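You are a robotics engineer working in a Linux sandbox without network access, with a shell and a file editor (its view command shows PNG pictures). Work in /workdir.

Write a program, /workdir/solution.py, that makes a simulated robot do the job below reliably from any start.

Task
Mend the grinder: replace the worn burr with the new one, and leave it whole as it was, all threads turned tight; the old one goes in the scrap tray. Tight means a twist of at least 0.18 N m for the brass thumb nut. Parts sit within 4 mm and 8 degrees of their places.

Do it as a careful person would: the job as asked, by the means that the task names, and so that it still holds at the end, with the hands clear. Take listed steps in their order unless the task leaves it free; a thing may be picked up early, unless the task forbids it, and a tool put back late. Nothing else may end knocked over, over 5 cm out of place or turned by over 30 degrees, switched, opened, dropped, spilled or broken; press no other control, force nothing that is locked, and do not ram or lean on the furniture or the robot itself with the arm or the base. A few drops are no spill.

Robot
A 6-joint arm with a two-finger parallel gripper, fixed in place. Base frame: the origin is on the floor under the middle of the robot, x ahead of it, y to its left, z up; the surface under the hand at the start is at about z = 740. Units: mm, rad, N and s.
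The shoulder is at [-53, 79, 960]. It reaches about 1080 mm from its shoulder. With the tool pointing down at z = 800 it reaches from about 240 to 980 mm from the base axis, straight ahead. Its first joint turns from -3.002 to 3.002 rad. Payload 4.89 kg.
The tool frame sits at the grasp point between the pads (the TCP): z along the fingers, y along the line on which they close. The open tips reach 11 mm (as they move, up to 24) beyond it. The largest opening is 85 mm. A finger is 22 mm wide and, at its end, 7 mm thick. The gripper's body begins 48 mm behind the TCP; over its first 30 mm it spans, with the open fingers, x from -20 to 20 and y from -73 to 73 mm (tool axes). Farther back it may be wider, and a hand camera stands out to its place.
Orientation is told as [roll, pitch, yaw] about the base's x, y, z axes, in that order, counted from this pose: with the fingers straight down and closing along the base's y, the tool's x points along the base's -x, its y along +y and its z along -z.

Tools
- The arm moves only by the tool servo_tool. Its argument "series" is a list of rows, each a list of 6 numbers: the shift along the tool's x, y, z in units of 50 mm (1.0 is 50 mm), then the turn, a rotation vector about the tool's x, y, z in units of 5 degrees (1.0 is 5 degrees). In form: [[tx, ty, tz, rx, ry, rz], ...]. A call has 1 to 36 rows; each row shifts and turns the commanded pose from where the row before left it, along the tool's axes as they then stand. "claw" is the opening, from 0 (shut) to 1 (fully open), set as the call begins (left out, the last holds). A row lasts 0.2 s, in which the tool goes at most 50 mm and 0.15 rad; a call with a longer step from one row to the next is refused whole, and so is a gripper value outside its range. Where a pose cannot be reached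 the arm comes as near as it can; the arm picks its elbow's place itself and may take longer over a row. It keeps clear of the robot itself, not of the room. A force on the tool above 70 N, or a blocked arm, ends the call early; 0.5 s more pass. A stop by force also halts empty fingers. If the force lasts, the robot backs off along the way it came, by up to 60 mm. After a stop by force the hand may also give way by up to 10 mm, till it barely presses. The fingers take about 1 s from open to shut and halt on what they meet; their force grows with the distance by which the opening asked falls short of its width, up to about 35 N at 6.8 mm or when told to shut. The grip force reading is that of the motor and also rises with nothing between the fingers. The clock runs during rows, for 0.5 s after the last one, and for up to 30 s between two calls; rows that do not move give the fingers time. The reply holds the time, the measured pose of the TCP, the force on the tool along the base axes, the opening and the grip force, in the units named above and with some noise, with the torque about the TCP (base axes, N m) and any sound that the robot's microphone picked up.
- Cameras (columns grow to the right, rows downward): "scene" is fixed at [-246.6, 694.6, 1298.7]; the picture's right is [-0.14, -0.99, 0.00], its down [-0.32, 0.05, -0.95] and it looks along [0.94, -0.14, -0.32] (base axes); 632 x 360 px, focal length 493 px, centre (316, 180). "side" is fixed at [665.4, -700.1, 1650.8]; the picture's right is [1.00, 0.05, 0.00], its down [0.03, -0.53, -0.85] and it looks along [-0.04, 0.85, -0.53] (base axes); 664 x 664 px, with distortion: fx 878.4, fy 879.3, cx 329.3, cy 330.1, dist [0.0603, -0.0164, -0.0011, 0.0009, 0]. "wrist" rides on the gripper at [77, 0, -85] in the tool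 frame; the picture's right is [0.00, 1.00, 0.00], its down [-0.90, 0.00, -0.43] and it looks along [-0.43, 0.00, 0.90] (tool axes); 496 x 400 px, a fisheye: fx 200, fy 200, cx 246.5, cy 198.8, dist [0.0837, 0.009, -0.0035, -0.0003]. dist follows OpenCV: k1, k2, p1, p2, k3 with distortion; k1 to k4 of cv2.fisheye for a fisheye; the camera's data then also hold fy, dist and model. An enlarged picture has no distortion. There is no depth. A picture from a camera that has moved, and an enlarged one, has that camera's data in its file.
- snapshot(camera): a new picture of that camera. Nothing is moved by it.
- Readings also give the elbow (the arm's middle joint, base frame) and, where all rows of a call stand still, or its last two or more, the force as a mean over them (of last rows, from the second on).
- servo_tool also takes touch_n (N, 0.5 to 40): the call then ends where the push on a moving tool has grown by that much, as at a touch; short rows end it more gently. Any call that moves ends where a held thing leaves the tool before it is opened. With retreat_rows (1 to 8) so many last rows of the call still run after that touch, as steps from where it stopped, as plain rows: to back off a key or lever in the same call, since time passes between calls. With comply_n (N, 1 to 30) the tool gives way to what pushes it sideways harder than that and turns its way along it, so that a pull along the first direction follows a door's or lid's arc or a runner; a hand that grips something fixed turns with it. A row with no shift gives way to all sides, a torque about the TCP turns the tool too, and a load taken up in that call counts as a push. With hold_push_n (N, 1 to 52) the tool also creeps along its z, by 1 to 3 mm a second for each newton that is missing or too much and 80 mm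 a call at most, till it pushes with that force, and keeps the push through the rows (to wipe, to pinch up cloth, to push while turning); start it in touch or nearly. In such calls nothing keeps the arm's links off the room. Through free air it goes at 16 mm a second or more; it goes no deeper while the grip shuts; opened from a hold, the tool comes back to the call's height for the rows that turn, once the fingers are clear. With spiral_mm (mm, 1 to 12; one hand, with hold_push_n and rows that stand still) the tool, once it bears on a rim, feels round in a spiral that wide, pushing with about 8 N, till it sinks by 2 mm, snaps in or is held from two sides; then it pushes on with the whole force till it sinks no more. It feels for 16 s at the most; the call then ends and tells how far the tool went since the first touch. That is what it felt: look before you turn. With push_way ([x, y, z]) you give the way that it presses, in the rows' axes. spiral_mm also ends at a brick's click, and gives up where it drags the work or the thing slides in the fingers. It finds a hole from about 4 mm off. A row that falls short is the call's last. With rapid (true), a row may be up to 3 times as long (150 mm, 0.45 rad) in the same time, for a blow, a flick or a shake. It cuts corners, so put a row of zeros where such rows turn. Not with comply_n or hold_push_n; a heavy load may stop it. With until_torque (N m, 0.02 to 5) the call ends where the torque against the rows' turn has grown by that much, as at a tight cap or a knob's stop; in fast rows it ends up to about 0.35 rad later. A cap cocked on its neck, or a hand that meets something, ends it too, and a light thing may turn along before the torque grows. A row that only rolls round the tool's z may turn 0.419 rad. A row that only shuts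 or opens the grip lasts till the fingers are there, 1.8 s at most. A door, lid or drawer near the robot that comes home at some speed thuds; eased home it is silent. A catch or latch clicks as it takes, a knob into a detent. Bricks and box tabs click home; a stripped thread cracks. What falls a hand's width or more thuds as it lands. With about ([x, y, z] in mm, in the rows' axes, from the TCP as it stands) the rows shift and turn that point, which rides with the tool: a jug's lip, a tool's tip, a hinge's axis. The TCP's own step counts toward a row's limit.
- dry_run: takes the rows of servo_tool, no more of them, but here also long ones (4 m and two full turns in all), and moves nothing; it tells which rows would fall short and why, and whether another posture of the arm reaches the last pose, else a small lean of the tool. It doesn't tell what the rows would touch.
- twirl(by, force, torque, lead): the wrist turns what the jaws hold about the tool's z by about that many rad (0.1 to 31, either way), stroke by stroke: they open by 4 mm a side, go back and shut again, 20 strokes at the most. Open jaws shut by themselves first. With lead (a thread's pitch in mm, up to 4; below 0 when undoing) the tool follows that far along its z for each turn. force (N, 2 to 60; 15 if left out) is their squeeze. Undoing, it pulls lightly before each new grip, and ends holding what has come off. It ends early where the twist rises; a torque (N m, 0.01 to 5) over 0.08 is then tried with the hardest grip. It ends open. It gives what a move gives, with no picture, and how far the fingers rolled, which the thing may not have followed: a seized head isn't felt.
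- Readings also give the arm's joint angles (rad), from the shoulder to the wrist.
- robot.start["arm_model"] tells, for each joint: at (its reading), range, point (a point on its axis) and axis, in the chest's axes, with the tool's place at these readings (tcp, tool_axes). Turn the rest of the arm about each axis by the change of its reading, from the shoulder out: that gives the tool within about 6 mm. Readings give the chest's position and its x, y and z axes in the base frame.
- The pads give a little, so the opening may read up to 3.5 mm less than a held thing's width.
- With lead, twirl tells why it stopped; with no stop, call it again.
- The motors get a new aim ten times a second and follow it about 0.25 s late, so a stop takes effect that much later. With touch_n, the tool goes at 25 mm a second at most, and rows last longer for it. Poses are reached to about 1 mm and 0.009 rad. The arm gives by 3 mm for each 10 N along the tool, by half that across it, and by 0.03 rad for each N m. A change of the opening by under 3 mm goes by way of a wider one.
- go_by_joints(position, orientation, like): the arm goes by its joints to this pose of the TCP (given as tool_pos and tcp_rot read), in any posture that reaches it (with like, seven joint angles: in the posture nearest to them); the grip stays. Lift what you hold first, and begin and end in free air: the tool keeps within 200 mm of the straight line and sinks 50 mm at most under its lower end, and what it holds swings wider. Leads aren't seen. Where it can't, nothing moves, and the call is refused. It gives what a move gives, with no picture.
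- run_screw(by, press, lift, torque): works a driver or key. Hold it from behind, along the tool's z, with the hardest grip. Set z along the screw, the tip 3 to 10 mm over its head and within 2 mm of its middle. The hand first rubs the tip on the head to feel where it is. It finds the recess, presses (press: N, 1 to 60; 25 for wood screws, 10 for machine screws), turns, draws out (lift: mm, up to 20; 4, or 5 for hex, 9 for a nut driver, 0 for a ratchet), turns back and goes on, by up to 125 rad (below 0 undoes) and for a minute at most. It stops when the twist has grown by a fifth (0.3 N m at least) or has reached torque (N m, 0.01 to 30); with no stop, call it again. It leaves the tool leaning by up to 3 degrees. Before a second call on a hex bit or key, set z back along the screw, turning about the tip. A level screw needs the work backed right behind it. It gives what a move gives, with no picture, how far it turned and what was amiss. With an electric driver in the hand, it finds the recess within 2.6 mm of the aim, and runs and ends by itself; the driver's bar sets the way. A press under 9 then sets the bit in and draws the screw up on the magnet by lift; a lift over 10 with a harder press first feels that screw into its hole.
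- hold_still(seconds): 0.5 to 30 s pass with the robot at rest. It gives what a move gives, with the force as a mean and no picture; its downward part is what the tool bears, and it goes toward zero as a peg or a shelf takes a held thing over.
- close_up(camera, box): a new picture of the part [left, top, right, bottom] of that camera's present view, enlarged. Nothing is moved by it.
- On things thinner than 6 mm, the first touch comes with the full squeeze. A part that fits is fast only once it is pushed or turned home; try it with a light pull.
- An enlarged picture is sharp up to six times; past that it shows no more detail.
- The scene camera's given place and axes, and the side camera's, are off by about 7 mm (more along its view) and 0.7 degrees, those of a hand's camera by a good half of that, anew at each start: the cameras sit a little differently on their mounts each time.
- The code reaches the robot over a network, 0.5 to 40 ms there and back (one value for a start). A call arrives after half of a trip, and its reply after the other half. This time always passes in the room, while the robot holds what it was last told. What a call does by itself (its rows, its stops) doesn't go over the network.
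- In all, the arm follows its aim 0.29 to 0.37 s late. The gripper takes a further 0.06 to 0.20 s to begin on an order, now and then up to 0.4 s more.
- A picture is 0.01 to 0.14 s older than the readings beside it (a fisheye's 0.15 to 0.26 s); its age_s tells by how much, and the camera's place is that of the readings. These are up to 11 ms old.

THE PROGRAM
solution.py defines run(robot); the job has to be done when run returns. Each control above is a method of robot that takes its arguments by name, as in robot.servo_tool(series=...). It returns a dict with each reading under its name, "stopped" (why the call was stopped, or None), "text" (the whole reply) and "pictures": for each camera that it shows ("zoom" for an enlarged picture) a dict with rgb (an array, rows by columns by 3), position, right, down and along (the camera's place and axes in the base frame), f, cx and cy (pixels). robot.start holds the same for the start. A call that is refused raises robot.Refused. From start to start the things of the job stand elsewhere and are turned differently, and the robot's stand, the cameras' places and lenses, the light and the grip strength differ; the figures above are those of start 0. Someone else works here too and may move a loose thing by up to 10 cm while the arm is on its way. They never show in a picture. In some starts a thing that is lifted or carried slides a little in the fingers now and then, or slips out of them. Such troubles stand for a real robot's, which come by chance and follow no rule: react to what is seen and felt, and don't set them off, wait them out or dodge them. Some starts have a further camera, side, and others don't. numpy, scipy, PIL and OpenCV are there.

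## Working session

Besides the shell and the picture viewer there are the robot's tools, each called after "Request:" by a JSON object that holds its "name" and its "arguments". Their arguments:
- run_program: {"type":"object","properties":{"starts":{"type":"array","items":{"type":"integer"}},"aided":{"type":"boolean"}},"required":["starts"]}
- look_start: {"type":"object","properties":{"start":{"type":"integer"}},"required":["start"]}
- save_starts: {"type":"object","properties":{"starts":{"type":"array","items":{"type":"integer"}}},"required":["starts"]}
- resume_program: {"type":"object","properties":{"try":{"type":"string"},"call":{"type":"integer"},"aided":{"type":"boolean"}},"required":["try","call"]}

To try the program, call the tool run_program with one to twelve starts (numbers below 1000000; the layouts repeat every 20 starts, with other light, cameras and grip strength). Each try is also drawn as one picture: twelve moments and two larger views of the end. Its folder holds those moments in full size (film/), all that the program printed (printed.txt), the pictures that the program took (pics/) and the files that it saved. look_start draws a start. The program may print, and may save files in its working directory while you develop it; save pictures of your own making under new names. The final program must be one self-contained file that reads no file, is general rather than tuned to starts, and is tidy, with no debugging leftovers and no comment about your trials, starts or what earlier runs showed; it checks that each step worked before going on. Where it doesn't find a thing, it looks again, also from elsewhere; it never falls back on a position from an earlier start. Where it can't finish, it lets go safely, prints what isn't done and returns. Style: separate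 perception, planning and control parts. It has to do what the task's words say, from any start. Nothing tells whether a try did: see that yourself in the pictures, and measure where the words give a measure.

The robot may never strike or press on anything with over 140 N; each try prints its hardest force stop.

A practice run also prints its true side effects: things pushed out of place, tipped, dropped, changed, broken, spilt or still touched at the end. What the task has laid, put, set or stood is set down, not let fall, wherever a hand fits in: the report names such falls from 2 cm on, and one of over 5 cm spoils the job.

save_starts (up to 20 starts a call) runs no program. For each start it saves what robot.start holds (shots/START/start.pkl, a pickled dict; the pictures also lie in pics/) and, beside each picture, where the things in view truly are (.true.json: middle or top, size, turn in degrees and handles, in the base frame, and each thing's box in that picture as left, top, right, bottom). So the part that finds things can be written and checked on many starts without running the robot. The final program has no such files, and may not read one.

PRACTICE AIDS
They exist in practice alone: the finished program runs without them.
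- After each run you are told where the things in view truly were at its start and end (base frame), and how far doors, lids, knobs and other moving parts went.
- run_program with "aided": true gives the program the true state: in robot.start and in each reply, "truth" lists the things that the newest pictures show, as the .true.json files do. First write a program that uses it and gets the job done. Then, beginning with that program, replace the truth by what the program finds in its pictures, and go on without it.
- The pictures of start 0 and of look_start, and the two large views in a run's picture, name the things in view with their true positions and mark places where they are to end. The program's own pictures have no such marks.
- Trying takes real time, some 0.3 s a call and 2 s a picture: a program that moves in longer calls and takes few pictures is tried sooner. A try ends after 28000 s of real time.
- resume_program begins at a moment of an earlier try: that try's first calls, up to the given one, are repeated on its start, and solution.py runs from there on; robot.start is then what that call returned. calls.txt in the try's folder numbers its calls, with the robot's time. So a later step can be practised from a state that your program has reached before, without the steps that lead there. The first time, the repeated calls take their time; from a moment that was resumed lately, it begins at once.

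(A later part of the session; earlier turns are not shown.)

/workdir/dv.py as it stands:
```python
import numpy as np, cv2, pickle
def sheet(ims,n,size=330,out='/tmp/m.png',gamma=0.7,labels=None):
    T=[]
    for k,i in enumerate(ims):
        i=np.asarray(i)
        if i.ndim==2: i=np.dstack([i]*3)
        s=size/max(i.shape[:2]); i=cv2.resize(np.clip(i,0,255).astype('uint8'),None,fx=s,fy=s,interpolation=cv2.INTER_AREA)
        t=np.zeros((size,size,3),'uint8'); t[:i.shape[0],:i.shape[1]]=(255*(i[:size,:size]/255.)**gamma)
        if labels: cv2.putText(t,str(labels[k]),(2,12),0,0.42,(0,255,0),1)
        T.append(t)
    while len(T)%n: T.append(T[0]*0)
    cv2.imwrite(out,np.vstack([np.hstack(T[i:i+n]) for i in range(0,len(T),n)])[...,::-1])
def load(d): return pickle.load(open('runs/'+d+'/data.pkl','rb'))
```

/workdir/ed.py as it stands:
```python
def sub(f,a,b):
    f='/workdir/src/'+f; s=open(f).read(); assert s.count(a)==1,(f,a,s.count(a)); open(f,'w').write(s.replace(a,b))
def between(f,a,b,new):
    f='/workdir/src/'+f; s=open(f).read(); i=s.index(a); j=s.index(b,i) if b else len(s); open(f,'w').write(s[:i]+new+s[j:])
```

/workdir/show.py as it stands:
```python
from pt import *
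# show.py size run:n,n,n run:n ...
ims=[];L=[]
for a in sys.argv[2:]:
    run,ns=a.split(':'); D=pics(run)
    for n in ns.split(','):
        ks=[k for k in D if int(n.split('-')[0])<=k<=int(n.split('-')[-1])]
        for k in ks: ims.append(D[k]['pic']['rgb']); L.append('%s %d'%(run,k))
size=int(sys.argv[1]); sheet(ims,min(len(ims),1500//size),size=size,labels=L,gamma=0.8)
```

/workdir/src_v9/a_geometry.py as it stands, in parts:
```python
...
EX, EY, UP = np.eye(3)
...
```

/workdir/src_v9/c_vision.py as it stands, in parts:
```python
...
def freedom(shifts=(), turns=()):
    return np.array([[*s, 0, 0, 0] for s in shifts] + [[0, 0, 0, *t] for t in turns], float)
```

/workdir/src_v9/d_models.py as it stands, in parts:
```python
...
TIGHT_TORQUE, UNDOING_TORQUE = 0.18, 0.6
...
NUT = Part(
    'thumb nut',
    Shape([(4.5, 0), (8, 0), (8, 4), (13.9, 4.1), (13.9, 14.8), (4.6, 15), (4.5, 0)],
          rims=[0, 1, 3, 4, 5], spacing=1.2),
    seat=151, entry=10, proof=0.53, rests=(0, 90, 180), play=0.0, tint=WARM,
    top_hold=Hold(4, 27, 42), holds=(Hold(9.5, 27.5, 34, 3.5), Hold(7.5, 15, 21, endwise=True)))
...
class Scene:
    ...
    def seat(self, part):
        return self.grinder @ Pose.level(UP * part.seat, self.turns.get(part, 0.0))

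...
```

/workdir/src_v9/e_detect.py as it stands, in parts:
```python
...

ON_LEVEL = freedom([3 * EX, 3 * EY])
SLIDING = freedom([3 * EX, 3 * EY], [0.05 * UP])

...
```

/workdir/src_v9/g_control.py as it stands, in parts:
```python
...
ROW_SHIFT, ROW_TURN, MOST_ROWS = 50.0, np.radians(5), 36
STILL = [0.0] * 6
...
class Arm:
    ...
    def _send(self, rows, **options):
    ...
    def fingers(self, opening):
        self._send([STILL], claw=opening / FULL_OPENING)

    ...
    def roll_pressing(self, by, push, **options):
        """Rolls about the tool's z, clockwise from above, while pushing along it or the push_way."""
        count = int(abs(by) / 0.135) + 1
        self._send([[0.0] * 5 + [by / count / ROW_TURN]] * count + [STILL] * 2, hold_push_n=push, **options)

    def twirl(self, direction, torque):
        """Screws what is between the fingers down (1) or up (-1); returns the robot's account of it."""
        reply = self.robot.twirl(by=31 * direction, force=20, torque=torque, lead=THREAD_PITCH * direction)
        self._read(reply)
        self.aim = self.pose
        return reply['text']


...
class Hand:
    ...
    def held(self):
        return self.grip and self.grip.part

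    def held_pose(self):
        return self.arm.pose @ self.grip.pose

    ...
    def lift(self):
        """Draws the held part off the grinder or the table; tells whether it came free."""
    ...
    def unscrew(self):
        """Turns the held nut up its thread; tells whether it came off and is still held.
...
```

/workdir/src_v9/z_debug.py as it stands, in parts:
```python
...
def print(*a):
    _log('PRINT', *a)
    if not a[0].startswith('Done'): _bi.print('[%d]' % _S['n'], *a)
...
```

View /tmp/m.png

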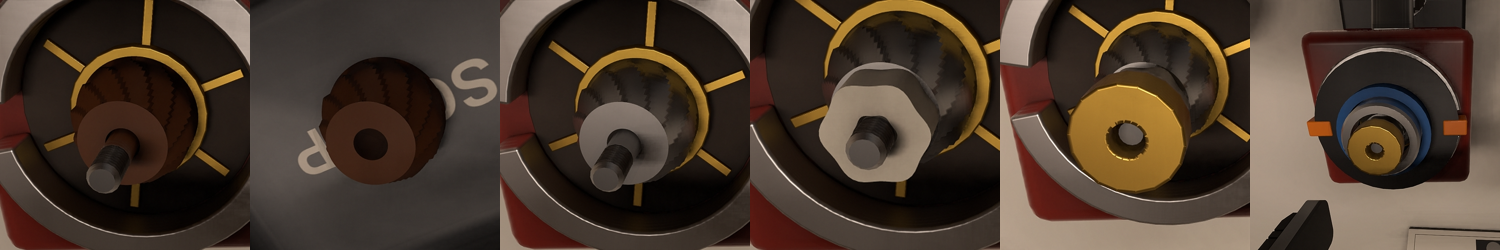

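```bash
cd /workdir; python3 - <<'E'
from ed import *
sub('e_detect.py',"ON_LEVEL = freedom([3 * EX, 3 * EY])\n","")
E
for s in 1020 1030 1021; do awk '{printf "%s", ($4=="close_up"?"z":$4=="snapshot"?"S":$4=="twirl"?"T":".")}' runs/039_start$s/calls.txt | sed -E 's/\.{10,}/_/g; s/\.{4,}/-/g; s/\.+//g'; echo; done; python3 - <<'E'
from PIL import Image, ImageDraw
import glob,re
W=Image.new('RGB',(1500,800))
for r,s in enumerate((1020,1030)):
    fs=sorted(glob.glob('runs/039_start%d/pics/*_zoom.png'%s))
    fs=(fs[10:22]+fs[48:])[:60]
    for i,f in enumerate(fs):
        im=Image.open(f).resize((100,100)); ImageDraw.Draw(im).text((2,2),f[-12:-9],fill=(0,255,0)); W.paste(im,(100*(i%15),400*r+100*(i//15)))
W.save('/tmp/m.png')
E
```

```text
SSzzzzzzzzzSSSzzzzzzz-z-zzzz-z-zzzz-z-zzzz-Tzz_zz_zz_zz_zz_zz_zz_zz_zz_zz_z-zzzz-z-zzzz-zz-zzzzzzz-z-zzzz-z-zzzz-z-zz-TTTzzzz-z-zzzzzz-z-zzzz-z-zz
SSzzzzzzzzzzSSSzzzzzzz-z-zzzz-z-zzzz-z-zzzz-Tzz-Tzz_zz_zz_zzzzzzzzzz-z-zzzzzzzzzzz-z-zz-z-zzzz-z-zzzz-zz-zzzzzzz-z-zzzz-z-zzzz-z-zz-TTzzzz-z-zzzzzz-z-zzzz-z-zz
SSzzzzzzzzzzSSSzzzzzzz-z-zzzz-z-zzzz-z-zzzz-Tzz-Tzz_z-zzzz-z-zzzz-zz-zzzzzzz-z-zzzz-z-zzzz-z-zz-TTzzzz-z-zzzzzz-z-zzzz-z-zz
```

View /tmp/m.png

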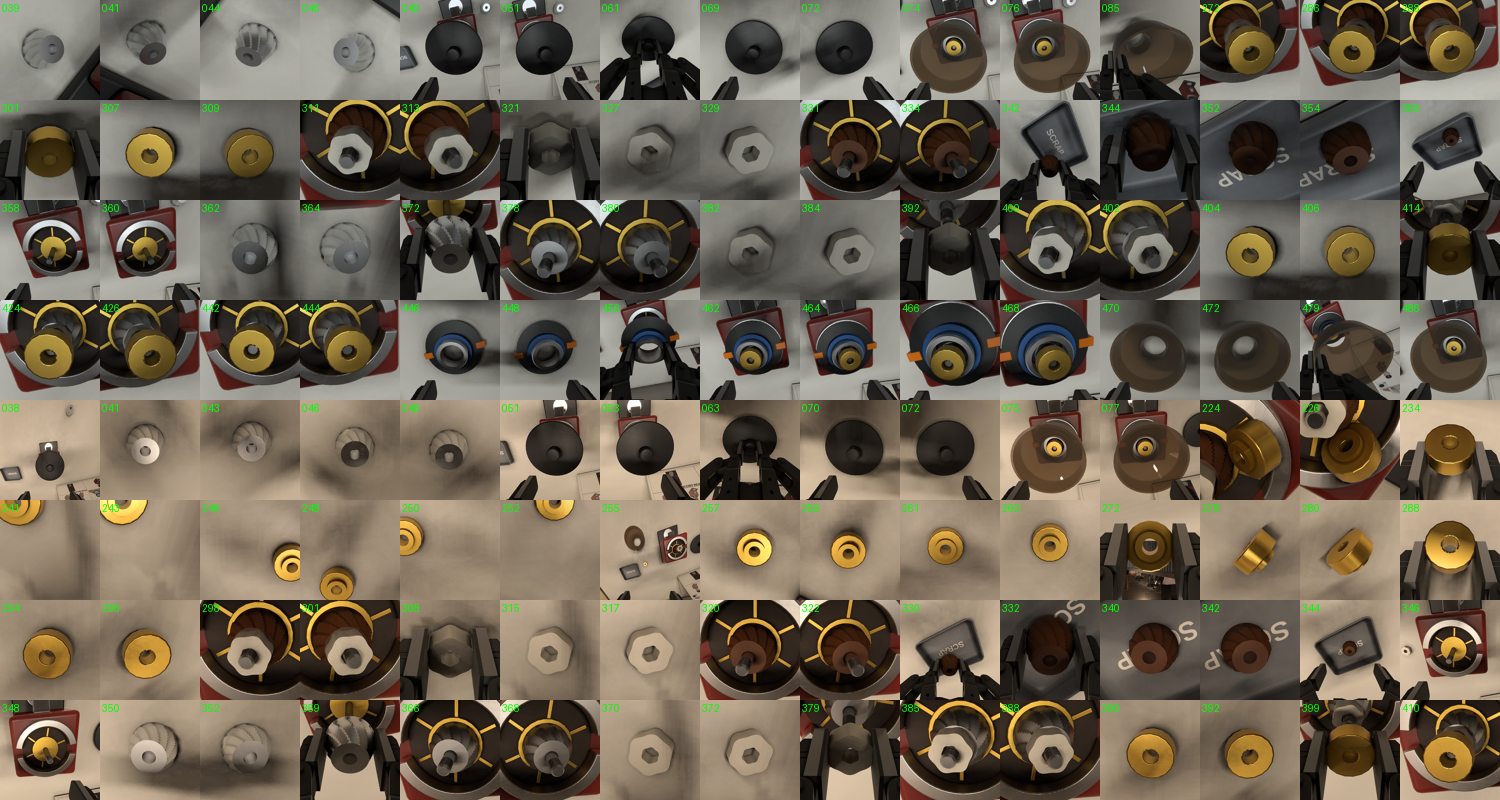

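```bash
cd /workdir; sed -n '150,196p' runs/039_start1030/calls.txt | awk '{printf "%s %s %s | ", $1,$2,substr($4,1,5)}'; echo; python3 - <<'E'
from PIL import Image, ImageDraw
import glob,re
W=Image.new('RGB',(1500,300))
fs=[f for f in sorted(glob.glob('runs/039_start1030/pics/*_zoom.png')) if 150<int(f[-12:-9])<215]
print([f[-12:-9] for f in fs])
for i,f in enumerate(fs[2:7]):
    im=Image.open(f).resize((300,300)); ImageDraw.Draw(im).text((2,2),f[-12:-9],fill=(0,255,0)); W.paste(im,(300*i,0))
W.save('/tmp/m.png')
E
for s in 240 241 242 243 244 245 246 247 256 259; do grep push_way runs/038_start$s/log.txt | tail -3 | sed -E 's/.* p \[[^,]*, [^,]*, ([0-9.]+)\] e \[[^]]* ([-0-9.]+) *\].* F (\[[^]]*\]).*/\1 \3/' | tr '\n' ' '; echo; done
```

```text
150 436.7 servo | 151 438.2 servo | 152 439.6 servo | 153 441.1 servo | 154 443.4 servo | 155 445.6 servo | 156 447.9 servo | 157 449.6 servo | 158 451.6 servo | 159 457.1 servo | 160 457.1 close | 161 459.2 servo | 162 459.2 close | 163 463.0 servo | 164 465.1 servo | 165 467.7 servo | 166 469.2 servo | 167 470.7 servo | 168 472.1 servo | 169 474.4 servo | 170 476.7 servo | 171 478.9 servo | 172 480.0 servo | 173 482.1 servo | 174 487.2 servo | 175 487.2 close | 176 489.3 servo | 177 489.3 close | 178 494.7 servo | 179 494.7 close | 180 498.8 servo | 181 498.8 close | 182 503.0 servo | 183 503.0 close | 184 507.2 servo | 185 507.2 close | 186 519.2 servo | 187 520.5 servo | 188 520.5 close | 189 524.6 servo | 190 524.6 close | 191 529.6 servo | 192 529.6 close | 193 534.6 servo | 194 534.6 close | 195 548.4 servo | 196 550.4 servo | 
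['157', '159', '173', '175', '190', '192', '206', '208', '210', '212', '214']
926.7 [3.15, -0.3, -5.23] 926.9 [4.46, 2.31, -5.39] 940.4 [-0.14, 0.2, -0.65] 
927.8 [-1.82, 5.99, -4.56] 928.0 [-2.22, 2.96, -5.23] 939.6 [-0.12, 0.19, -0.56] 
928.8 [1.69, -7.34, -5.48] 929.0 [5.9, -7.88, -5.52] 932.0 [2.47, -2.65, 1.06] 
926.5 [3.76, -2.29, -4.8] 926.7 [3.71, -1.86, -4.84] 939.4 [-0.23, 0.1, -0.21] 
927.5 [5.86, -2.28, -5.09] 927.6 [5.75, 0.08, -4.88] 936.4 [-0.14, 0.11, -0.46] 
926.6 [-2.19, -3.35, -4.71] 927.0 [-0.28, -4.72, -4.89] 940.5 [0.11, -0.28, -0.48] 
927.7 [-3.56, 6.78, -4.93] 927.8 [-6.12, 6.16, -5.4] 931.5 [-4.15, 1.78, -1.31] 
927.2 [3.8, -1.66, -4.91] 927.5 [6.15, -0.4, -4.91] 929.4 [2.39, 1.47, -1.19] 
927.6 [4.04, -2.29, -4.69] 927.8 [6.56, -1.24, -4.94] 939.5 [-0.2, 0.1, -0.61] 
928.4 [-4.16, -0.26, -4.81] 928.6 [-8.17, -2.6, -4.62] 941.9 [-0.14, -0.06, -0.35] 
```

View /tmp/m.png

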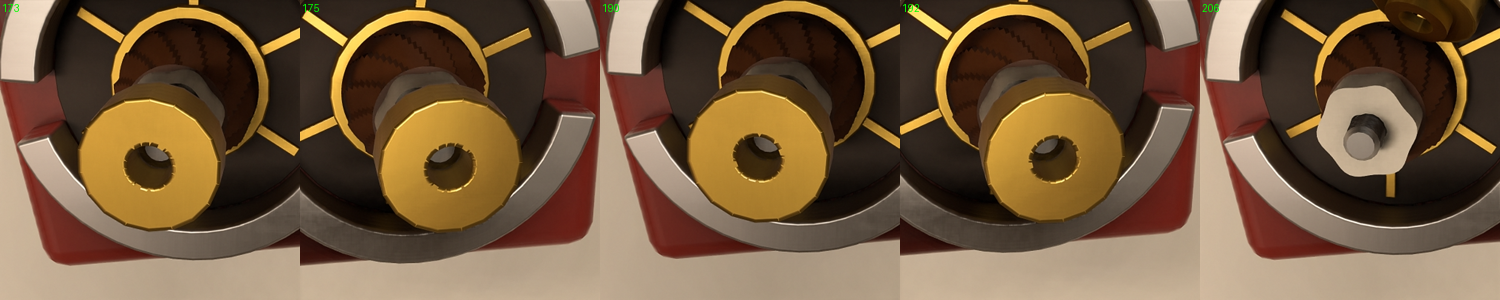

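```bash
cd /workdir; python3 - <<'E'
from ed import *
between('g_control.py',"    def roll_pressing(","    def twirl(",'''    def roll_pressing(self, by, push, rest=2, **options):
        """Rolls about the tool's z, clockwise from above, then rests; all the while it pushes along z or push_way."""
        count = int(abs(by) / 0.135) + 1
        self._send([[0.0] * 5 + [by / count / ROW_TURN]] * count + [STILL] * rest, hold_push_n=push, **options)

''')
between('g_control.py',"    def unscrew(self):","    def start_thread",'''    def unscrew(self):
        """Turns the held nut up its thread; tells whether it came off and is still held.

        Its last turn is made only under a steady pull, since without one it may bind at the thread's end.
        The pull outlasts each stroke, so that a nut that has come free is seen to rise.
        """
        start = self.held_pose().p[2]
        for _ in range(3):
            self.arm.roll_pressing(-0.8, 5, rest=8, push_way=[0, 0, -1], until_torque=UNDOING_TORQUE)
            if self.held_pose().p[2] > start + 4:
                return self.lift()
        if start > self.scene.seat(NUT).p[2] + 5.3 or 'still held' not in self.arm.twirl(-1, UNDOING_TORQUE):
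            return False
        self.arm.fingers(0)
        return self.lift()

''')
E
./build.sh src/z_debug.py; awk 'length>120 {print FILENAME": "FNR}' src/[a-y]_*.py
```

```text
2102 solution.py
```

Request:
{"name": "run_program", "arguments": {"starts": [262,266,267,268,269,270,271,272,273,275,277,278], "aided": true}}

```text
start 262: the program ran to its end; ended at 985 s after 353 calls; force stops 0; side effects: none; picture: runs/040_start262/film.png
truly, at the start (base frame, mm): new burr middle [770.0, 105.0, 752.0], turned 81.0 degrees; ring carrier middle [660.0, -15.0, 874.0], turned -90.0 degrees; hopper gasket middle [660.0, -15.0, 874.0], turned -90.0 degrees; grinder hopper middle [660.0, -15.0, 922.0], turned -90.0 degrees; grinder lid middle [660.0, -15.0, 972.0], turned -90.0 degrees; scrap tray top [720.0, -315.0, 744.0], turned -90.0 degrees; coffee grinder middle [631.0, -15.0, 821.0], turned -90.0 degrees
truly, at the end (base frame, mm): new burr middle [660.0, -15.0, 867.0], turned 65.0 degrees; ring carrier middle [660.0, -15.0, 874.0], turned -90.0 degrees; hopper gasket middle [660.0, -15.0, 874.0], turned -90.0 degrees; grinder hopper middle [659.0, -16.0, 922.0], turned -92.0 degrees; grinder lid middle [660.0, -16.0, 972.0], turned -90.0 degrees; worn burr middle [718.0, -315.0, 756.0], turned -117.0 degrees; scrap tray top [720.0, -315.0, 744.0], turned -90.0 degrees; coffee grinder middle [631.0, -15.0, 821.0], turned -90.0 degrees

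start 266: the program ran to its end; ended at 993 s after 351 calls; force stops 0; side effects: none; picture: runs/040_start266/film.png
truly, at the start (base frame, mm): new burr middle [522.0, 527.0, 752.0], turned -90.0 degrees; ring carrier middle [619.0, 456.0, 874.0], turned -45.0 degrees; hopper gasket middle [619.0, 456.0, 874.0], turned -45.0 degrees; grinder hopper middle [619.0, 456.0, 922.0], turned -45.0 degrees; grinder lid middle [619.0, 456.0, 972.0], turned -45.0 degrees; scrap tray top [873.0, 287.0, 744.0], turned -45.0 degrees; coffee grinder middle [598.0, 435.0, 821.0], turned -45.0 degrees
truly, at the end (base frame, mm): new burr middle [619.0, 457.0, 867.0], turned -41.0 degrees; ring carrier middle [618.0, 456.0, 874.0], turned -45.0 degrees; hopper gasket middle [618.0, 456.0, 874.0], turned -45.0 degrees; grinder hopper middle [618.0, 456.0, 922.0], turned -45.0 degrees; grinder lid middle [618.0, 456.0, 972.0], turned -45.0 degrees; worn burr middle [873.0, 287.0, 756.0], turned -72.0 degrees; scrap tray top [873.0, 287.0, 744.0], turned -45.0 degrees

start 267: the program ran to its end; ended at 1030 s after 370 calls; force stops 0; side effects: none; picture: runs/040_start267/film.png
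truly, at the start (base frame, mm): new burr middle [274.0, 518.0, 752.0], turned 108.0 degrees; ring carrier middle [619.0, 527.0, 874.0], turned -45.0 degrees; hopper gasket middle [619.0, 527.0, 874.0], turned -45.0 degrees; grinder hopper middle [619.0, 527.0, 922.0], turned -45.0 degrees; grinder lid middle [619.0, 527.0, 972.0], turned -45.0 degrees; scrap tray top [873.0, 357.0, 744.0], turned -45.0 degrees
truly, at the end (base frame, mm): new burr middle [619.0, 527.0, 867.0], turned 79.0 degrees; ring carrier middle [619.0, 527.0, 874.0], turned -46.0 degrees; hopper gasket middle [619.0, 527.0, 874.0], turned -46.0 degrees; grinder hopper middle [619.0, 526.0, 922.0], turned -46.0 degrees; grinder lid middle [619.0, 527.0, 972.0], turned -45.0 degrees; worn burr middle [873.0, 356.0, 756.0], turned -72.0 degrees; scrap tray top [873.0, 357.0, 744.0], turned -45.0 degrees

start 268: the program ran to its end; ended at 1940 s after 649 calls; force stops 0; side effects: none; picture: runs/040_start268/film.png
truly, at the start (base frame, mm): new burr middle [516.0, 215.0, 752.0], turned 1.0 degrees; ring carrier middle [654.0, 350.0, 874.0], turned -45.0 degrees; hopper gasket middle [654.0, 350.0, 874.0], turned -45.0 degrees; grinder hopper middle [654.0, 350.0, 922.0], turned -45.0 degrees; grinder lid middle [654.0, 350.0, 972.0], turned -45.0 degrees; scrap tray top [909.0, 180.0, 744.0], turned -45.0 degrees
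truly, at the end (base frame, mm): new burr middle [516.0, 215.0, 752.0], turned 1.0 degrees; bean auger middle [394.0, 490.0, 746.0], turned -16.0 degrees; ring carrier middle [414.0, 370.0, 757.0], turned -29.0 degrees; hopper gasket middle [414.0, 370.0, 757.0], turned -30.0 degrees; grinder hopper middle [693.0, 129.0, 782.0], turned -60.0 degrees; grinder lid middle [534.0, 490.0, 754.0], turned -20.0 degrees; brass thumb nut middle [755.0, 250.0, 747.0], turned -88.0 degrees; worn burr middle [654.0, 350.0, 867.0], turned -45.0 degrees; scrap tray top [909.0, 180.0, 744.0], turned -45.0 degrees
[648] Stopped: the auger is not to be seen. Not done: take off the auger; put the worn burr in the scrap tray; fit the new burr; fit the auger; fit the thumb nut; fit the ring carrier; fit the gasket; fit the hopper; fit the lid.

start 269: the program ran to its end; ended at 1024 s after 372 calls; force stops 0; side effects: none; picture: runs/040_start269/film.png
truly, at the start (base frame, mm): new burr middle [331.0, 313.0, 752.0], turned 107.0 degrees; ring carrier middle [548.0, 456.0, 874.0], turned -45.0 degrees; hopper gasket middle [548.0, 456.0, 874.0], turned -45.0 degrees; grinder hopper middle [548.0, 456.0, 922.0], turned -45.0 degrees; grinder lid middle [548.0, 456.0, 972.0], turned -45.0 degrees; scrap tray top [803.0, 286.0, 744.0], turned -45.0 degrees; coffee grinder middle [527.0, 435.0, 821.0], turned -45.0 degrees
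truly, at the end (base frame, mm): new burr middle [549.0, 456.0, 867.0], turned 103.0 degrees; ring carrier middle [548.0, 456.0, 874.0], turned -46.0 degrees; hopper gasket middle [548.0, 456.0, 874.0], turned -46.0 degrees; grinder hopper middle [548.0, 456.0, 922.0], turned -47.0 degrees; grinder lid middle [549.0, 457.0, 972.0], turned -45.0 degrees; worn burr middle [803.0, 287.0, 756.0], turned -65.0 degrees; scrap tray top [803.0, 286.0, 744.0], turned -45.0 degrees; coffee grinder middle [527.0, 435.0, 821.0], turned -45.0 degrees

start 270: the program ran to its end; ended at 1110 s after 429 calls; force stops 0; side effects: none; picture: runs/040_start270/film.png
truly, at the start (base frame, mm): new burr middle [292.0, 376.0, 752.0], turned 147.0 degrees; ring carrier middle [548.0, 456.0, 874.0], turned -45.0 degrees; hopper gasket middle [548.0, 456.0, 874.0], turned -45.0 degrees; grinder hopper middle [548.0, 456.0, 922.0], turned -45.0 degrees; grinder lid middle [548.0, 456.0, 972.0], turned -45.0 degrees; scrap tray top [803.0, 287.0, 744.0], turned -45.0 degrees
truly, at the end (base frame, mm): new burr middle [548.0, 456.0, 867.0], turned 132.0 degrees; ring carrier middle [547.0, 455.0, 874.0], turned -45.0 degrees; hopper gasket middle [547.0, 455.0, 874.0], turned -45.0 degrees; grinder hopper middle [547.0, 455.0, 922.0], turned -45.0 degrees; grinder lid middle [547.0, 455.0, 972.0], turned -45.0 degrees; worn burr middle [802.0, 287.0, 756.0], turned -74.0 degrees; scrap tray top [803.0, 287.0, 744.0], turned -45.0 degrees; coffee grinder middle [527.0, 435.0, 821.0], turned -45.0 degrees

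start 271: the program ran to its end; ended at 1184 s after 459 calls; force stops 0; side effects: none; picture: runs/040_start271/film.png
truly, at the start (base frame, mm): new burr middle [302.0, 560.0, 752.0], turned 135.0 degrees; ring carrier middle [583.0, 491.0, 874.0], turned -45.0 degrees; hopper gasket middle [583.0, 491.0, 874.0], turned -45.0 degrees; grinder hopper middle [583.0, 491.0, 922.0], turned -45.0 degrees; grinder lid middle [583.0, 491.0, 972.0], turned -45.0 degrees; scrap tray top [838.0, 322.0, 744.0], turned -45.0 degrees
truly, at the end (base frame, mm): new burr middle [584.0, 491.0, 867.0], turned 103.0 degrees; ring carrier middle [584.0, 492.0, 874.0], turned -45.0 degrees; hopper gasket middle [584.0, 493.0, 874.0], turned -46.0 degrees; grinder hopper middle [585.0, 493.0, 922.0], turned -50.0 degrees; grinder lid middle [584.0, 492.0, 972.0], turned -45.0 degrees; worn burr middle [837.0, 321.0, 756.0], turned -73.0 degrees; scrap tray top [838.0, 322.0, 744.0], turned -45.0 degrees

start 272: the program ran to its end; ended at 1093 s after 391 calls; force stops 0; side effects: none; picture: runs/040_start272/film.png
truly, at the start (base frame, mm): new burr middle [619.0, 589.0, 752.0], turned 97.0 degrees; ring carrier middle [548.0, 456.0, 874.0], turned -45.0 degrees; hopper gasket middle [548.0, 456.0, 874.0], turned -45.0 degrees; grinder hopper middle [548.0, 456.0, 922.0], turned -45.0 degrees; grinder lid middle [548.0, 456.0, 972.0], turned -45.0 degrees; scrap tray top [803.0, 287.0, 744.0], turned -45.0 degrees
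truly, at the end (base frame, mm): new burr middle [548.0, 456.0, 867.0], turned 9.0 degrees; ring carrier middle [548.0, 457.0, 874.0], turned -45.0 degrees; hopper gasket middle [548.0, 457.0, 874.0], turned -45.0 degrees; grinder hopper middle [547.0, 458.0, 922.0], turned -47.0 degrees; grinder lid middle [547.0, 457.0, 972.0], turned -45.0 degrees; worn burr middle [802.0, 286.0, 756.0], turned -71.0 degrees; scrap tray top [803.0, 287.0, 744.0], turned -45.0 degrees; coffee grinder middle [527.0, 435.0, 821.0], turned -45.0 degrees

start 273: the program ran to its end; ended at 1101 s after 399 calls; force stops 0; side effects: none; picture: runs/040_start273/film.png
truly, at the start (base frame, mm): new burr middle [742.0, 546.0, 752.0], turned 80.0 degrees; ring carrier middle [654.0, 421.0, 874.0], turned -45.0 degrees; hopper gasket middle [654.0, 421.0, 874.0], turned -45.0 degrees; grinder hopper middle [654.0, 421.0, 922.0], turned -45.0 degrees; grinder lid middle [654.0, 421.0, 972.0], turned -45.0 degrees; scrap tray top [909.0, 251.0, 744.0], turned -45.0 degrees
truly, at the end (base frame, mm): new burr middle [654.0, 421.0, 867.0], turned 109.0 degrees; ring carrier middle [655.0, 421.0, 874.0], turned -46.0 degrees; hopper gasket middle [655.0, 421.0, 874.0], turned -46.0 degrees; grinder hopper middle [654.0, 421.0, 922.0], turned -38.0 degrees; grinder lid middle [654.0, 421.0, 972.0], turned -45.0 degrees; worn burr middle [909.0, 251.0, 756.0], turned -73.0 degrees; scrap tray top [909.0, 251.0, 744.0], turned -45.0 degrees

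start 275: the program ran to its end; ended at 1092 s after 383 calls; force stops 0; side effects: none; picture: runs/040_start275/film.png
truly, at the start (base frame, mm): new burr middle [449.0, 296.0, 752.0], turned -35.0 degrees; ring carrier middle [619.0, 385.0, 874.0], turned -45.0 degrees; hopper gasket middle [619.0, 385.0, 874.0], turned -45.0 degrees; grinder hopper middle [619.0, 385.0, 922.0], turned -45.0 degrees; grinder lid middle [619.0, 385.0, 972.0], turned -45.0 degrees; scrap tray top [873.0, 216.0, 744.0], turned -45.0 degrees
truly, at the end (base frame, mm): new burr middle [618.0, 385.0, 867.0], turned -34.0 degrees; ring carrier middle [619.0, 386.0, 874.0], turned -46.0 degrees; hopper gasket middle [619.0, 386.0, 874.0], turned -46.0 degrees; grinder hopper middle [619.0, 386.0, 922.0], turned -46.0 degrees; grinder lid middle [618.0, 386.0, 972.0], turned -45.0 degrees; worn burr middle [874.0, 217.0, 756.0], turned -55.0 degrees; scrap tray top [873.0, 216.0, 744.0], turned -45.0 degrees

start 277: the program ran to its end; ended at 1100 s after 395 calls; force stops 0; side effects: none; picture: runs/040_start277/film.png
truly, at the start (base frame, mm): new burr middle [292.0, 436.0, 752.0], turned -58.0 degrees; ring carrier middle [583.0, 491.0, 874.0], turned -45.0 degrees; hopper gasket middle [583.0, 491.0, 874.0], turned -45.0 degrees; grinder hopper middle [583.0, 491.0, 922.0], turned -45.0 degrees; grinder lid middle [583.0, 491.0, 972.0], turned -45.0 degrees; scrap tray top [838.0, 322.0, 744.0], turned -45.0 degrees
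truly, at the end (base frame, mm): new burr middle [583.0, 492.0, 867.0], turned -76.0 degrees; ring carrier middle [584.0, 492.0, 874.0], turned -45.0 degrees; hopper gasket middle [584.0, 492.0, 874.0], turned -45.0 degrees; grinder hopper middle [584.0, 492.0, 922.0], turned -47.0 degrees; grinder lid middle [584.0, 491.0, 972.0], turned -45.0 degrees; worn burr middle [838.0, 322.0, 756.0], turned -75.0 degrees; scrap tray top [838.0, 322.0, 744.0], turned -45.0 degrees
[317] Trying again: the part slipped out of the fingers.

start 278: the program ran to its end; ended at 1098 s after 387 calls; force stops 0; side effects: none; picture: runs/040_start278/film.png
truly, at the start (base frame, mm): new burr middle [625.0, 288.0, 752.0], turned -140.0 degrees; ring carrier middle [660.0, -15.0, 874.0], turned -90.0 degrees; hopper gasket middle [660.0, -15.0, 874.0], turned -90.0 degrees; grinder hopper middle [660.0, -15.0, 922.0], turned -90.0 degrees; grinder lid middle [660.0, -15.0, 972.0], turned -90.0 degrees; scrap tray top [720.0, -315.0, 744.0], turned -90.0 degrees; coffee grinder middle [631.0, -15.0, 821.0], turned -90.0 degrees
truly, at the end (base frame, mm): new burr middle [660.0, -15.0, 867.0], turned -170.0 degrees; ring carrier middle [659.0, -15.0, 874.0], turned -90.0 degrees; hopper gasket middle [659.0, -15.0, 874.0], turned -89.0 degrees; grinder hopper middle [659.0, -14.0, 922.0], turned -89.0 degrees; grinder lid middle [660.0, -15.0, 972.0], turned -90.0 degrees; worn burr middle [720.0, -315.0, 756.0], turned -110.0 degrees; scrap tray top [720.0, -315.0, 744.0], turned -90.0 degrees; coffee grinder middle [630.0, -15.0, 821.0], turned -90.0 degrees
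```

```bash
cd /workdir; cp -r src src_v10; grep -E "auger" runs/040_start268/log.txt | grep -E "FIND_" | sed 's/  */ /g; s/FIND_//' | cut -c1-160 | head -12; n=$(grep -m2 "FIND_PART auger" runs/040_start268/log.txt | tail -1 | sed -E 's/\[([0-9]+).*/\1/'); python3 show.py 250 040_start268:$((n-2))-$((n+8))
```

```text
[187 530] PART auger v2 q 0.77 [654.36 350.42 878.85] yaw -45.2 tilt 0.0 ERR [ 0.36 0.42 -0.15] true yaw -45.0 tilt 0 (@187)
[194 551] IN_HAND auger q 0.95 slid [-0.17 0.29 -0.24] tipped 0.0 spin -0.8 ERR [ 0.79 0.65 -0.3 ] true yaw -31.0 tilt 1 (@194)
[203 564] PART auger v2 q 0.00 None 
[211 582] ANYHOW auger v4 at [-284. -82. 14.] reach 18 q 0.00 GNone None 
[221 610] ANYHOW auger v4 at [-284. -83. 14.] reach 18 q 0.00 GNone None 
[239 664] ANYHOW auger v4 at [-284. -84. 14.] reach 18 q 0.00 GNone None 
[249 691] ANYHOW auger v4 at [-288. -86. 14.] reach 18 q 0.00 GNone None 
[258 718] ANYHOW auger v4 at [-238. -172. 14.] reach 18 q 0.29 G[-225. -159. 9.] [385.34 389.42 748.04] yaw 13.9 tilt 77.8 ERR [-12.21 -95.91 3.31] true yaw -16
[268 746] ANYHOW auger v4 at [-281. -88. 14.] reach 18 q 0.00 GNone None 
[277 775] ANYHOW auger v4 at [ 170. -182. 14.] reach 18 q 0.20 G[ 173. -184. 11.] [645.19 93.68 748.89] yaw -22.8 tilt 72.1 ERR [ 254.9 -391.98 4.73] true yaw -
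[287 808] ANYHOW auger v4 at [-502. 136. 14.] reach 18 q 0.00 GNone None 
[296 836] ANYHOW auger v4 at [-536. 237. 14.] reach 18 q 0.00 GNone None 
```

View /tmp/m.png

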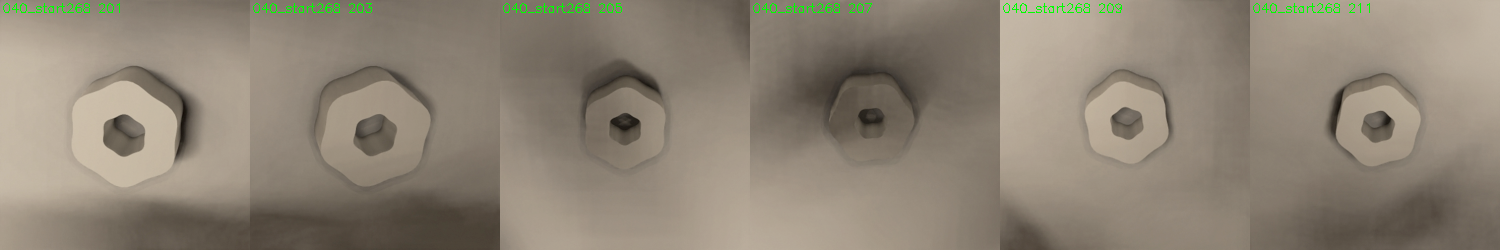

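```bash
cd /workdir && ls && ls runs | tail -5 && ls runs/040_* | head -30 && cat pt.py t27.py t41.py
```

```text
aided.py
base.py
build.sh
calls.sh
dv.py
ed.py
ev.sh
exp.py
exp_nut.py
exp_orbit.py
final_v5.py
final_v9.py
lib0.py
mk.sh
mont.py
pics
pt.py
ref.pkl
runs
samp.py
shots
show.py
solution.py
src
src_v1
src_v10
src_v2
src_v3
src_v4
src_v5
src_v6
src_v7
src_v8
src_v9
start0
t1.py
t10.py
t11.py
t12.py
t13.py
t14.py
t15.py
t16.py
t17.py
t18.py
t19.py
t2.py
t20.py
t21.py
t22.py
t23.py
t24.py
t25.py
t26.py
t27.py
t28.py
t29.py
t3.py
t30.py
t31.py
t32.py
t33.py
t34.py
t35.py
t36.py
t37.py
t38.py
t39.py
t4.py
t40.py
t41.py
t42.py
t43.py
t44.py
t45.py
t46.py
t5.py
t6.py
t7.py
t8.py
t9.py
040_start272
040_start273
040_start275
040_start277
040_start278
runs/040_start262:
calls.txt
data.pkl
film
film.png
log.txt
pics
printed.txt
solution.py

runs/040_start266:
calls.txt
data.pkl
film
film.png
log.txt
pics
printed.txt
solution.py

runs/040_start267:
calls.txt
data.pkl
film
film.png
log.txt
pics
printed.txt
solution.py

import pickle,sys,time,glob
for f in sorted(glob.glob('/workdir/src/[a-y]_*.py')): exec(compile(open(f).read(),f,'exec'))
from dv import *
np.set_printoptions(precision=2,suppress=True,linewidth=200)
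def draw(view,shape,pose,col=(0,255,0),im=None):
    im=view.rgb.copy() if im is None else im
    p,t=shape.edges(pose,view)
    for u in view.project(pose.apply(p)):
        if np.abs(u).max()<5000: cv2.circle(im,tuple(np.rint(u*16).astype(int)),16,col,-1,cv2.LINE_AA,4)
    return im
def tr(d,n): return [t for t in d['truth'] if t['name']==n][0]
a_=np.radians(25.5); NOM=Pose((76.8,0,-84.4),np.array([[0,1,0],[-np.cos(a_),0,-np.sin(a_)],[-np.sin(a_),0,np.cos(a_)]]).T)
def mk(d,mount=NOM):
    T=Pose(d['p'],d['R']); return View(d['pic'],T,mount,hand_blocks(T,d['w']))
PARTS={p.name:p for p in [*STACK,WORN_BURR]}
def pics(run):
    D=load(run); out={}
    for d in D:
        d['pic']['rgb']=cv2.imdecode(np.frombuffer(d['pic']['rgb'],np.uint8),1); out[d['n']]=d
    return out
def vw(d): return mk(d,Pose(*d['mount']))
def sc(d):
    s=d['scene']; S=Scene(); S.level=s['level']
    for k in('grinder','tray','card'): setattr(S,k,s[k] and Pose(*s[k]))
    S.poses={PARTS[k]:Pose(*v) for k,v in s['poses'].items()}
    S.table=type('T',(),dict(warmth=s['warmth'],to_edge=staticmethod(lambda p:np.full(p.shape[:-1],100))))
    return S
from pt import *
import re,os
def marks(shape,pose,views):
    out=[]
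    for view in views:
        points,tangents=shape.edges(pose,view)
        uv,normals=view.normals(pose.apply(points),tangents@pose.R.T)
        offset,weight=view.nearest_edges(uv,normals,2.5)
        slack=max(1.2,0.35*view.scale(pose.p)); s=view.shows(uv)
        out.append(((weight*(np.abs(offset)<slack))[s],normals[s]))
    return out
def balanced(M,power):
    tot=n=0
    for m,N in M:
        if not len(m): continue
        w=1/((N@N.T)**power).sum(1); tot+=(w*m).sum()/w.sum()*len(m); n+=len(m)
    return tot/max(n,30)
def binned(M):
    tot=n=0
    for m,N in M:
        if not len(m): continue
        W=(N@heading(circle(8)[:4])[:,:2].T)**8
        tot+=((m@W)/(W.sum(0)+1)).mean()*len(m); n+=len(m)
    return tot/max(n,30)
def views_of(D,n,k):
    ks=[x for x in sorted(D) if x<=n][-k:]
    return [View(D[x]['pic'],Pose(D[x]['p'],D[x]['R']),Pose(*D[x]['mount']),hand_blocks(Pose(D[x]['p'],D[x]['R']),D[x]['w'])+sc(D[x]).screens()) for x in ks]
def cases(pats):
  for run in sorted(os.listdir('runs')):
    if not any(re.match(p,run) for p in pats): continue
    D=pics(run)
    for l in open('runs/%s/log.txt'%run):
        m=re.match(r'\[(\d+) \d+\] FIND_(PART|ANYHOW) (.*?) v(\d) (?:at \[(.*?)\] reach (\d+) )?q (\S+)(.*)',l)
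        if not m: continue
        n=int(m[1]); part=PARTS[m[3]]; V=views_of(D,n,int(m[4])); S=sc(D[n])
        e=re.search(r'ERR \[(.*?)\]',m[8]); err=np.linalg.norm([float(x) for x in e[1].split()]) if e else 999
        yield run,n,m[2],part,V,S,m[5] and S.grinder.apply([float(x) for x in m[5].split()]),m[6] and float(m[6]),float(m[7]),err
if __name__=='__main__':
  out=[]
  for run,n,kind,part,V,S,mid,reach,q0,err in cases(sys.argv[2:]):
    if kind=='PART': q,pose=find_part(part,S.poses[part],V,S)
    else:
        S.missing=part; z=S.grinder.local(mid)[2]
        rz=reach if reach<15 else (z-108 if z>100 else z)
        q,pose=find_anyhow(part,V,S,mid,np.array([reach,reach,rz]))
    if pose is None: continue
    M=marks(part.shape,pose,V)
    out.append((run,n,kind,part.name,reach,err,np.degrees(pose.tilt),q0,q,balanced(M,8),binned(M),(pose.p,pose.R),[len(m) for m,_ in M]))
  pickle.dump(out,open(sys.argv[1],'wb'))
from t27 import *
import collections
W=collections.defaultdict(list); G=[]
for run in sorted(os.listdir('runs')):
    if not re.match(sys.argv[1],run) or not os.path.exists('runs/%s/data.pkl'%run): continue
    D=pics(run)
    for l in open('runs/%s/log.txt'%run):
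        m=re.match(r'\[(\d+) \d+\] FIND_(PART|ANYHOW) (.*?) v(\d) .*?q (\S+) (?:G\[.*?\] )?\[(.*?)\] yaw (\S+) tilt (\S+) ERR \[(.*?)\]',l)
        if not m: continue
        n=int(m[1]); part=PARTS[m[3]]; V=views_of(D,n,int(m[4])); S=sc(D[n]); err=np.linalg.norm(np.array(m[9].split(),float))
        if float(m[8])>5 or err>4: continue
        pose=Pose.level(np.array(m[6].split(),float))
        w=lambda part,pose: warmth(np.vstack([v.colours(part.solid(pose).points(3)) for v in V]))-S.table.warmth
        if part.tint: W[part.name].append(w(part,pose))
        if part is HOPPER: W['hopper as lid'].append(w(LID,Pose(pose.p+UP*92,np.diag([1.,-1,-1]))))
        if part is CARRIER and S.seated(part,pose) and m[2]=='PART':
            q,g=find_part(GASKET,S.seat(GASKET),V,S); t=tr(D[n],'hopper gasket') if any(t['name']=='hopper gasket' for t in D[n]['truth']) else None
            on=t is not None and t['centre'][2]>860
            G.append((q,w(GASKET,S.seat(GASKET)),g is not None and S.seated(GASKET,g),on,run[-3:],n))
for k,v in W.items(): print(k,len(v),np.percentile(v,[0,5,50,95,100]))
on=[g for g in G if g[3]]; print('gasket on',len(on),'q',np.percentile([g[0] for g in on],[0,5,50]),'w',np.percentile([g[1] for g in on],[0,50,95,100]),'not seated',[g for g in on if not g[2]]); print('off',[g for g in G if not g[3]][:4])
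```

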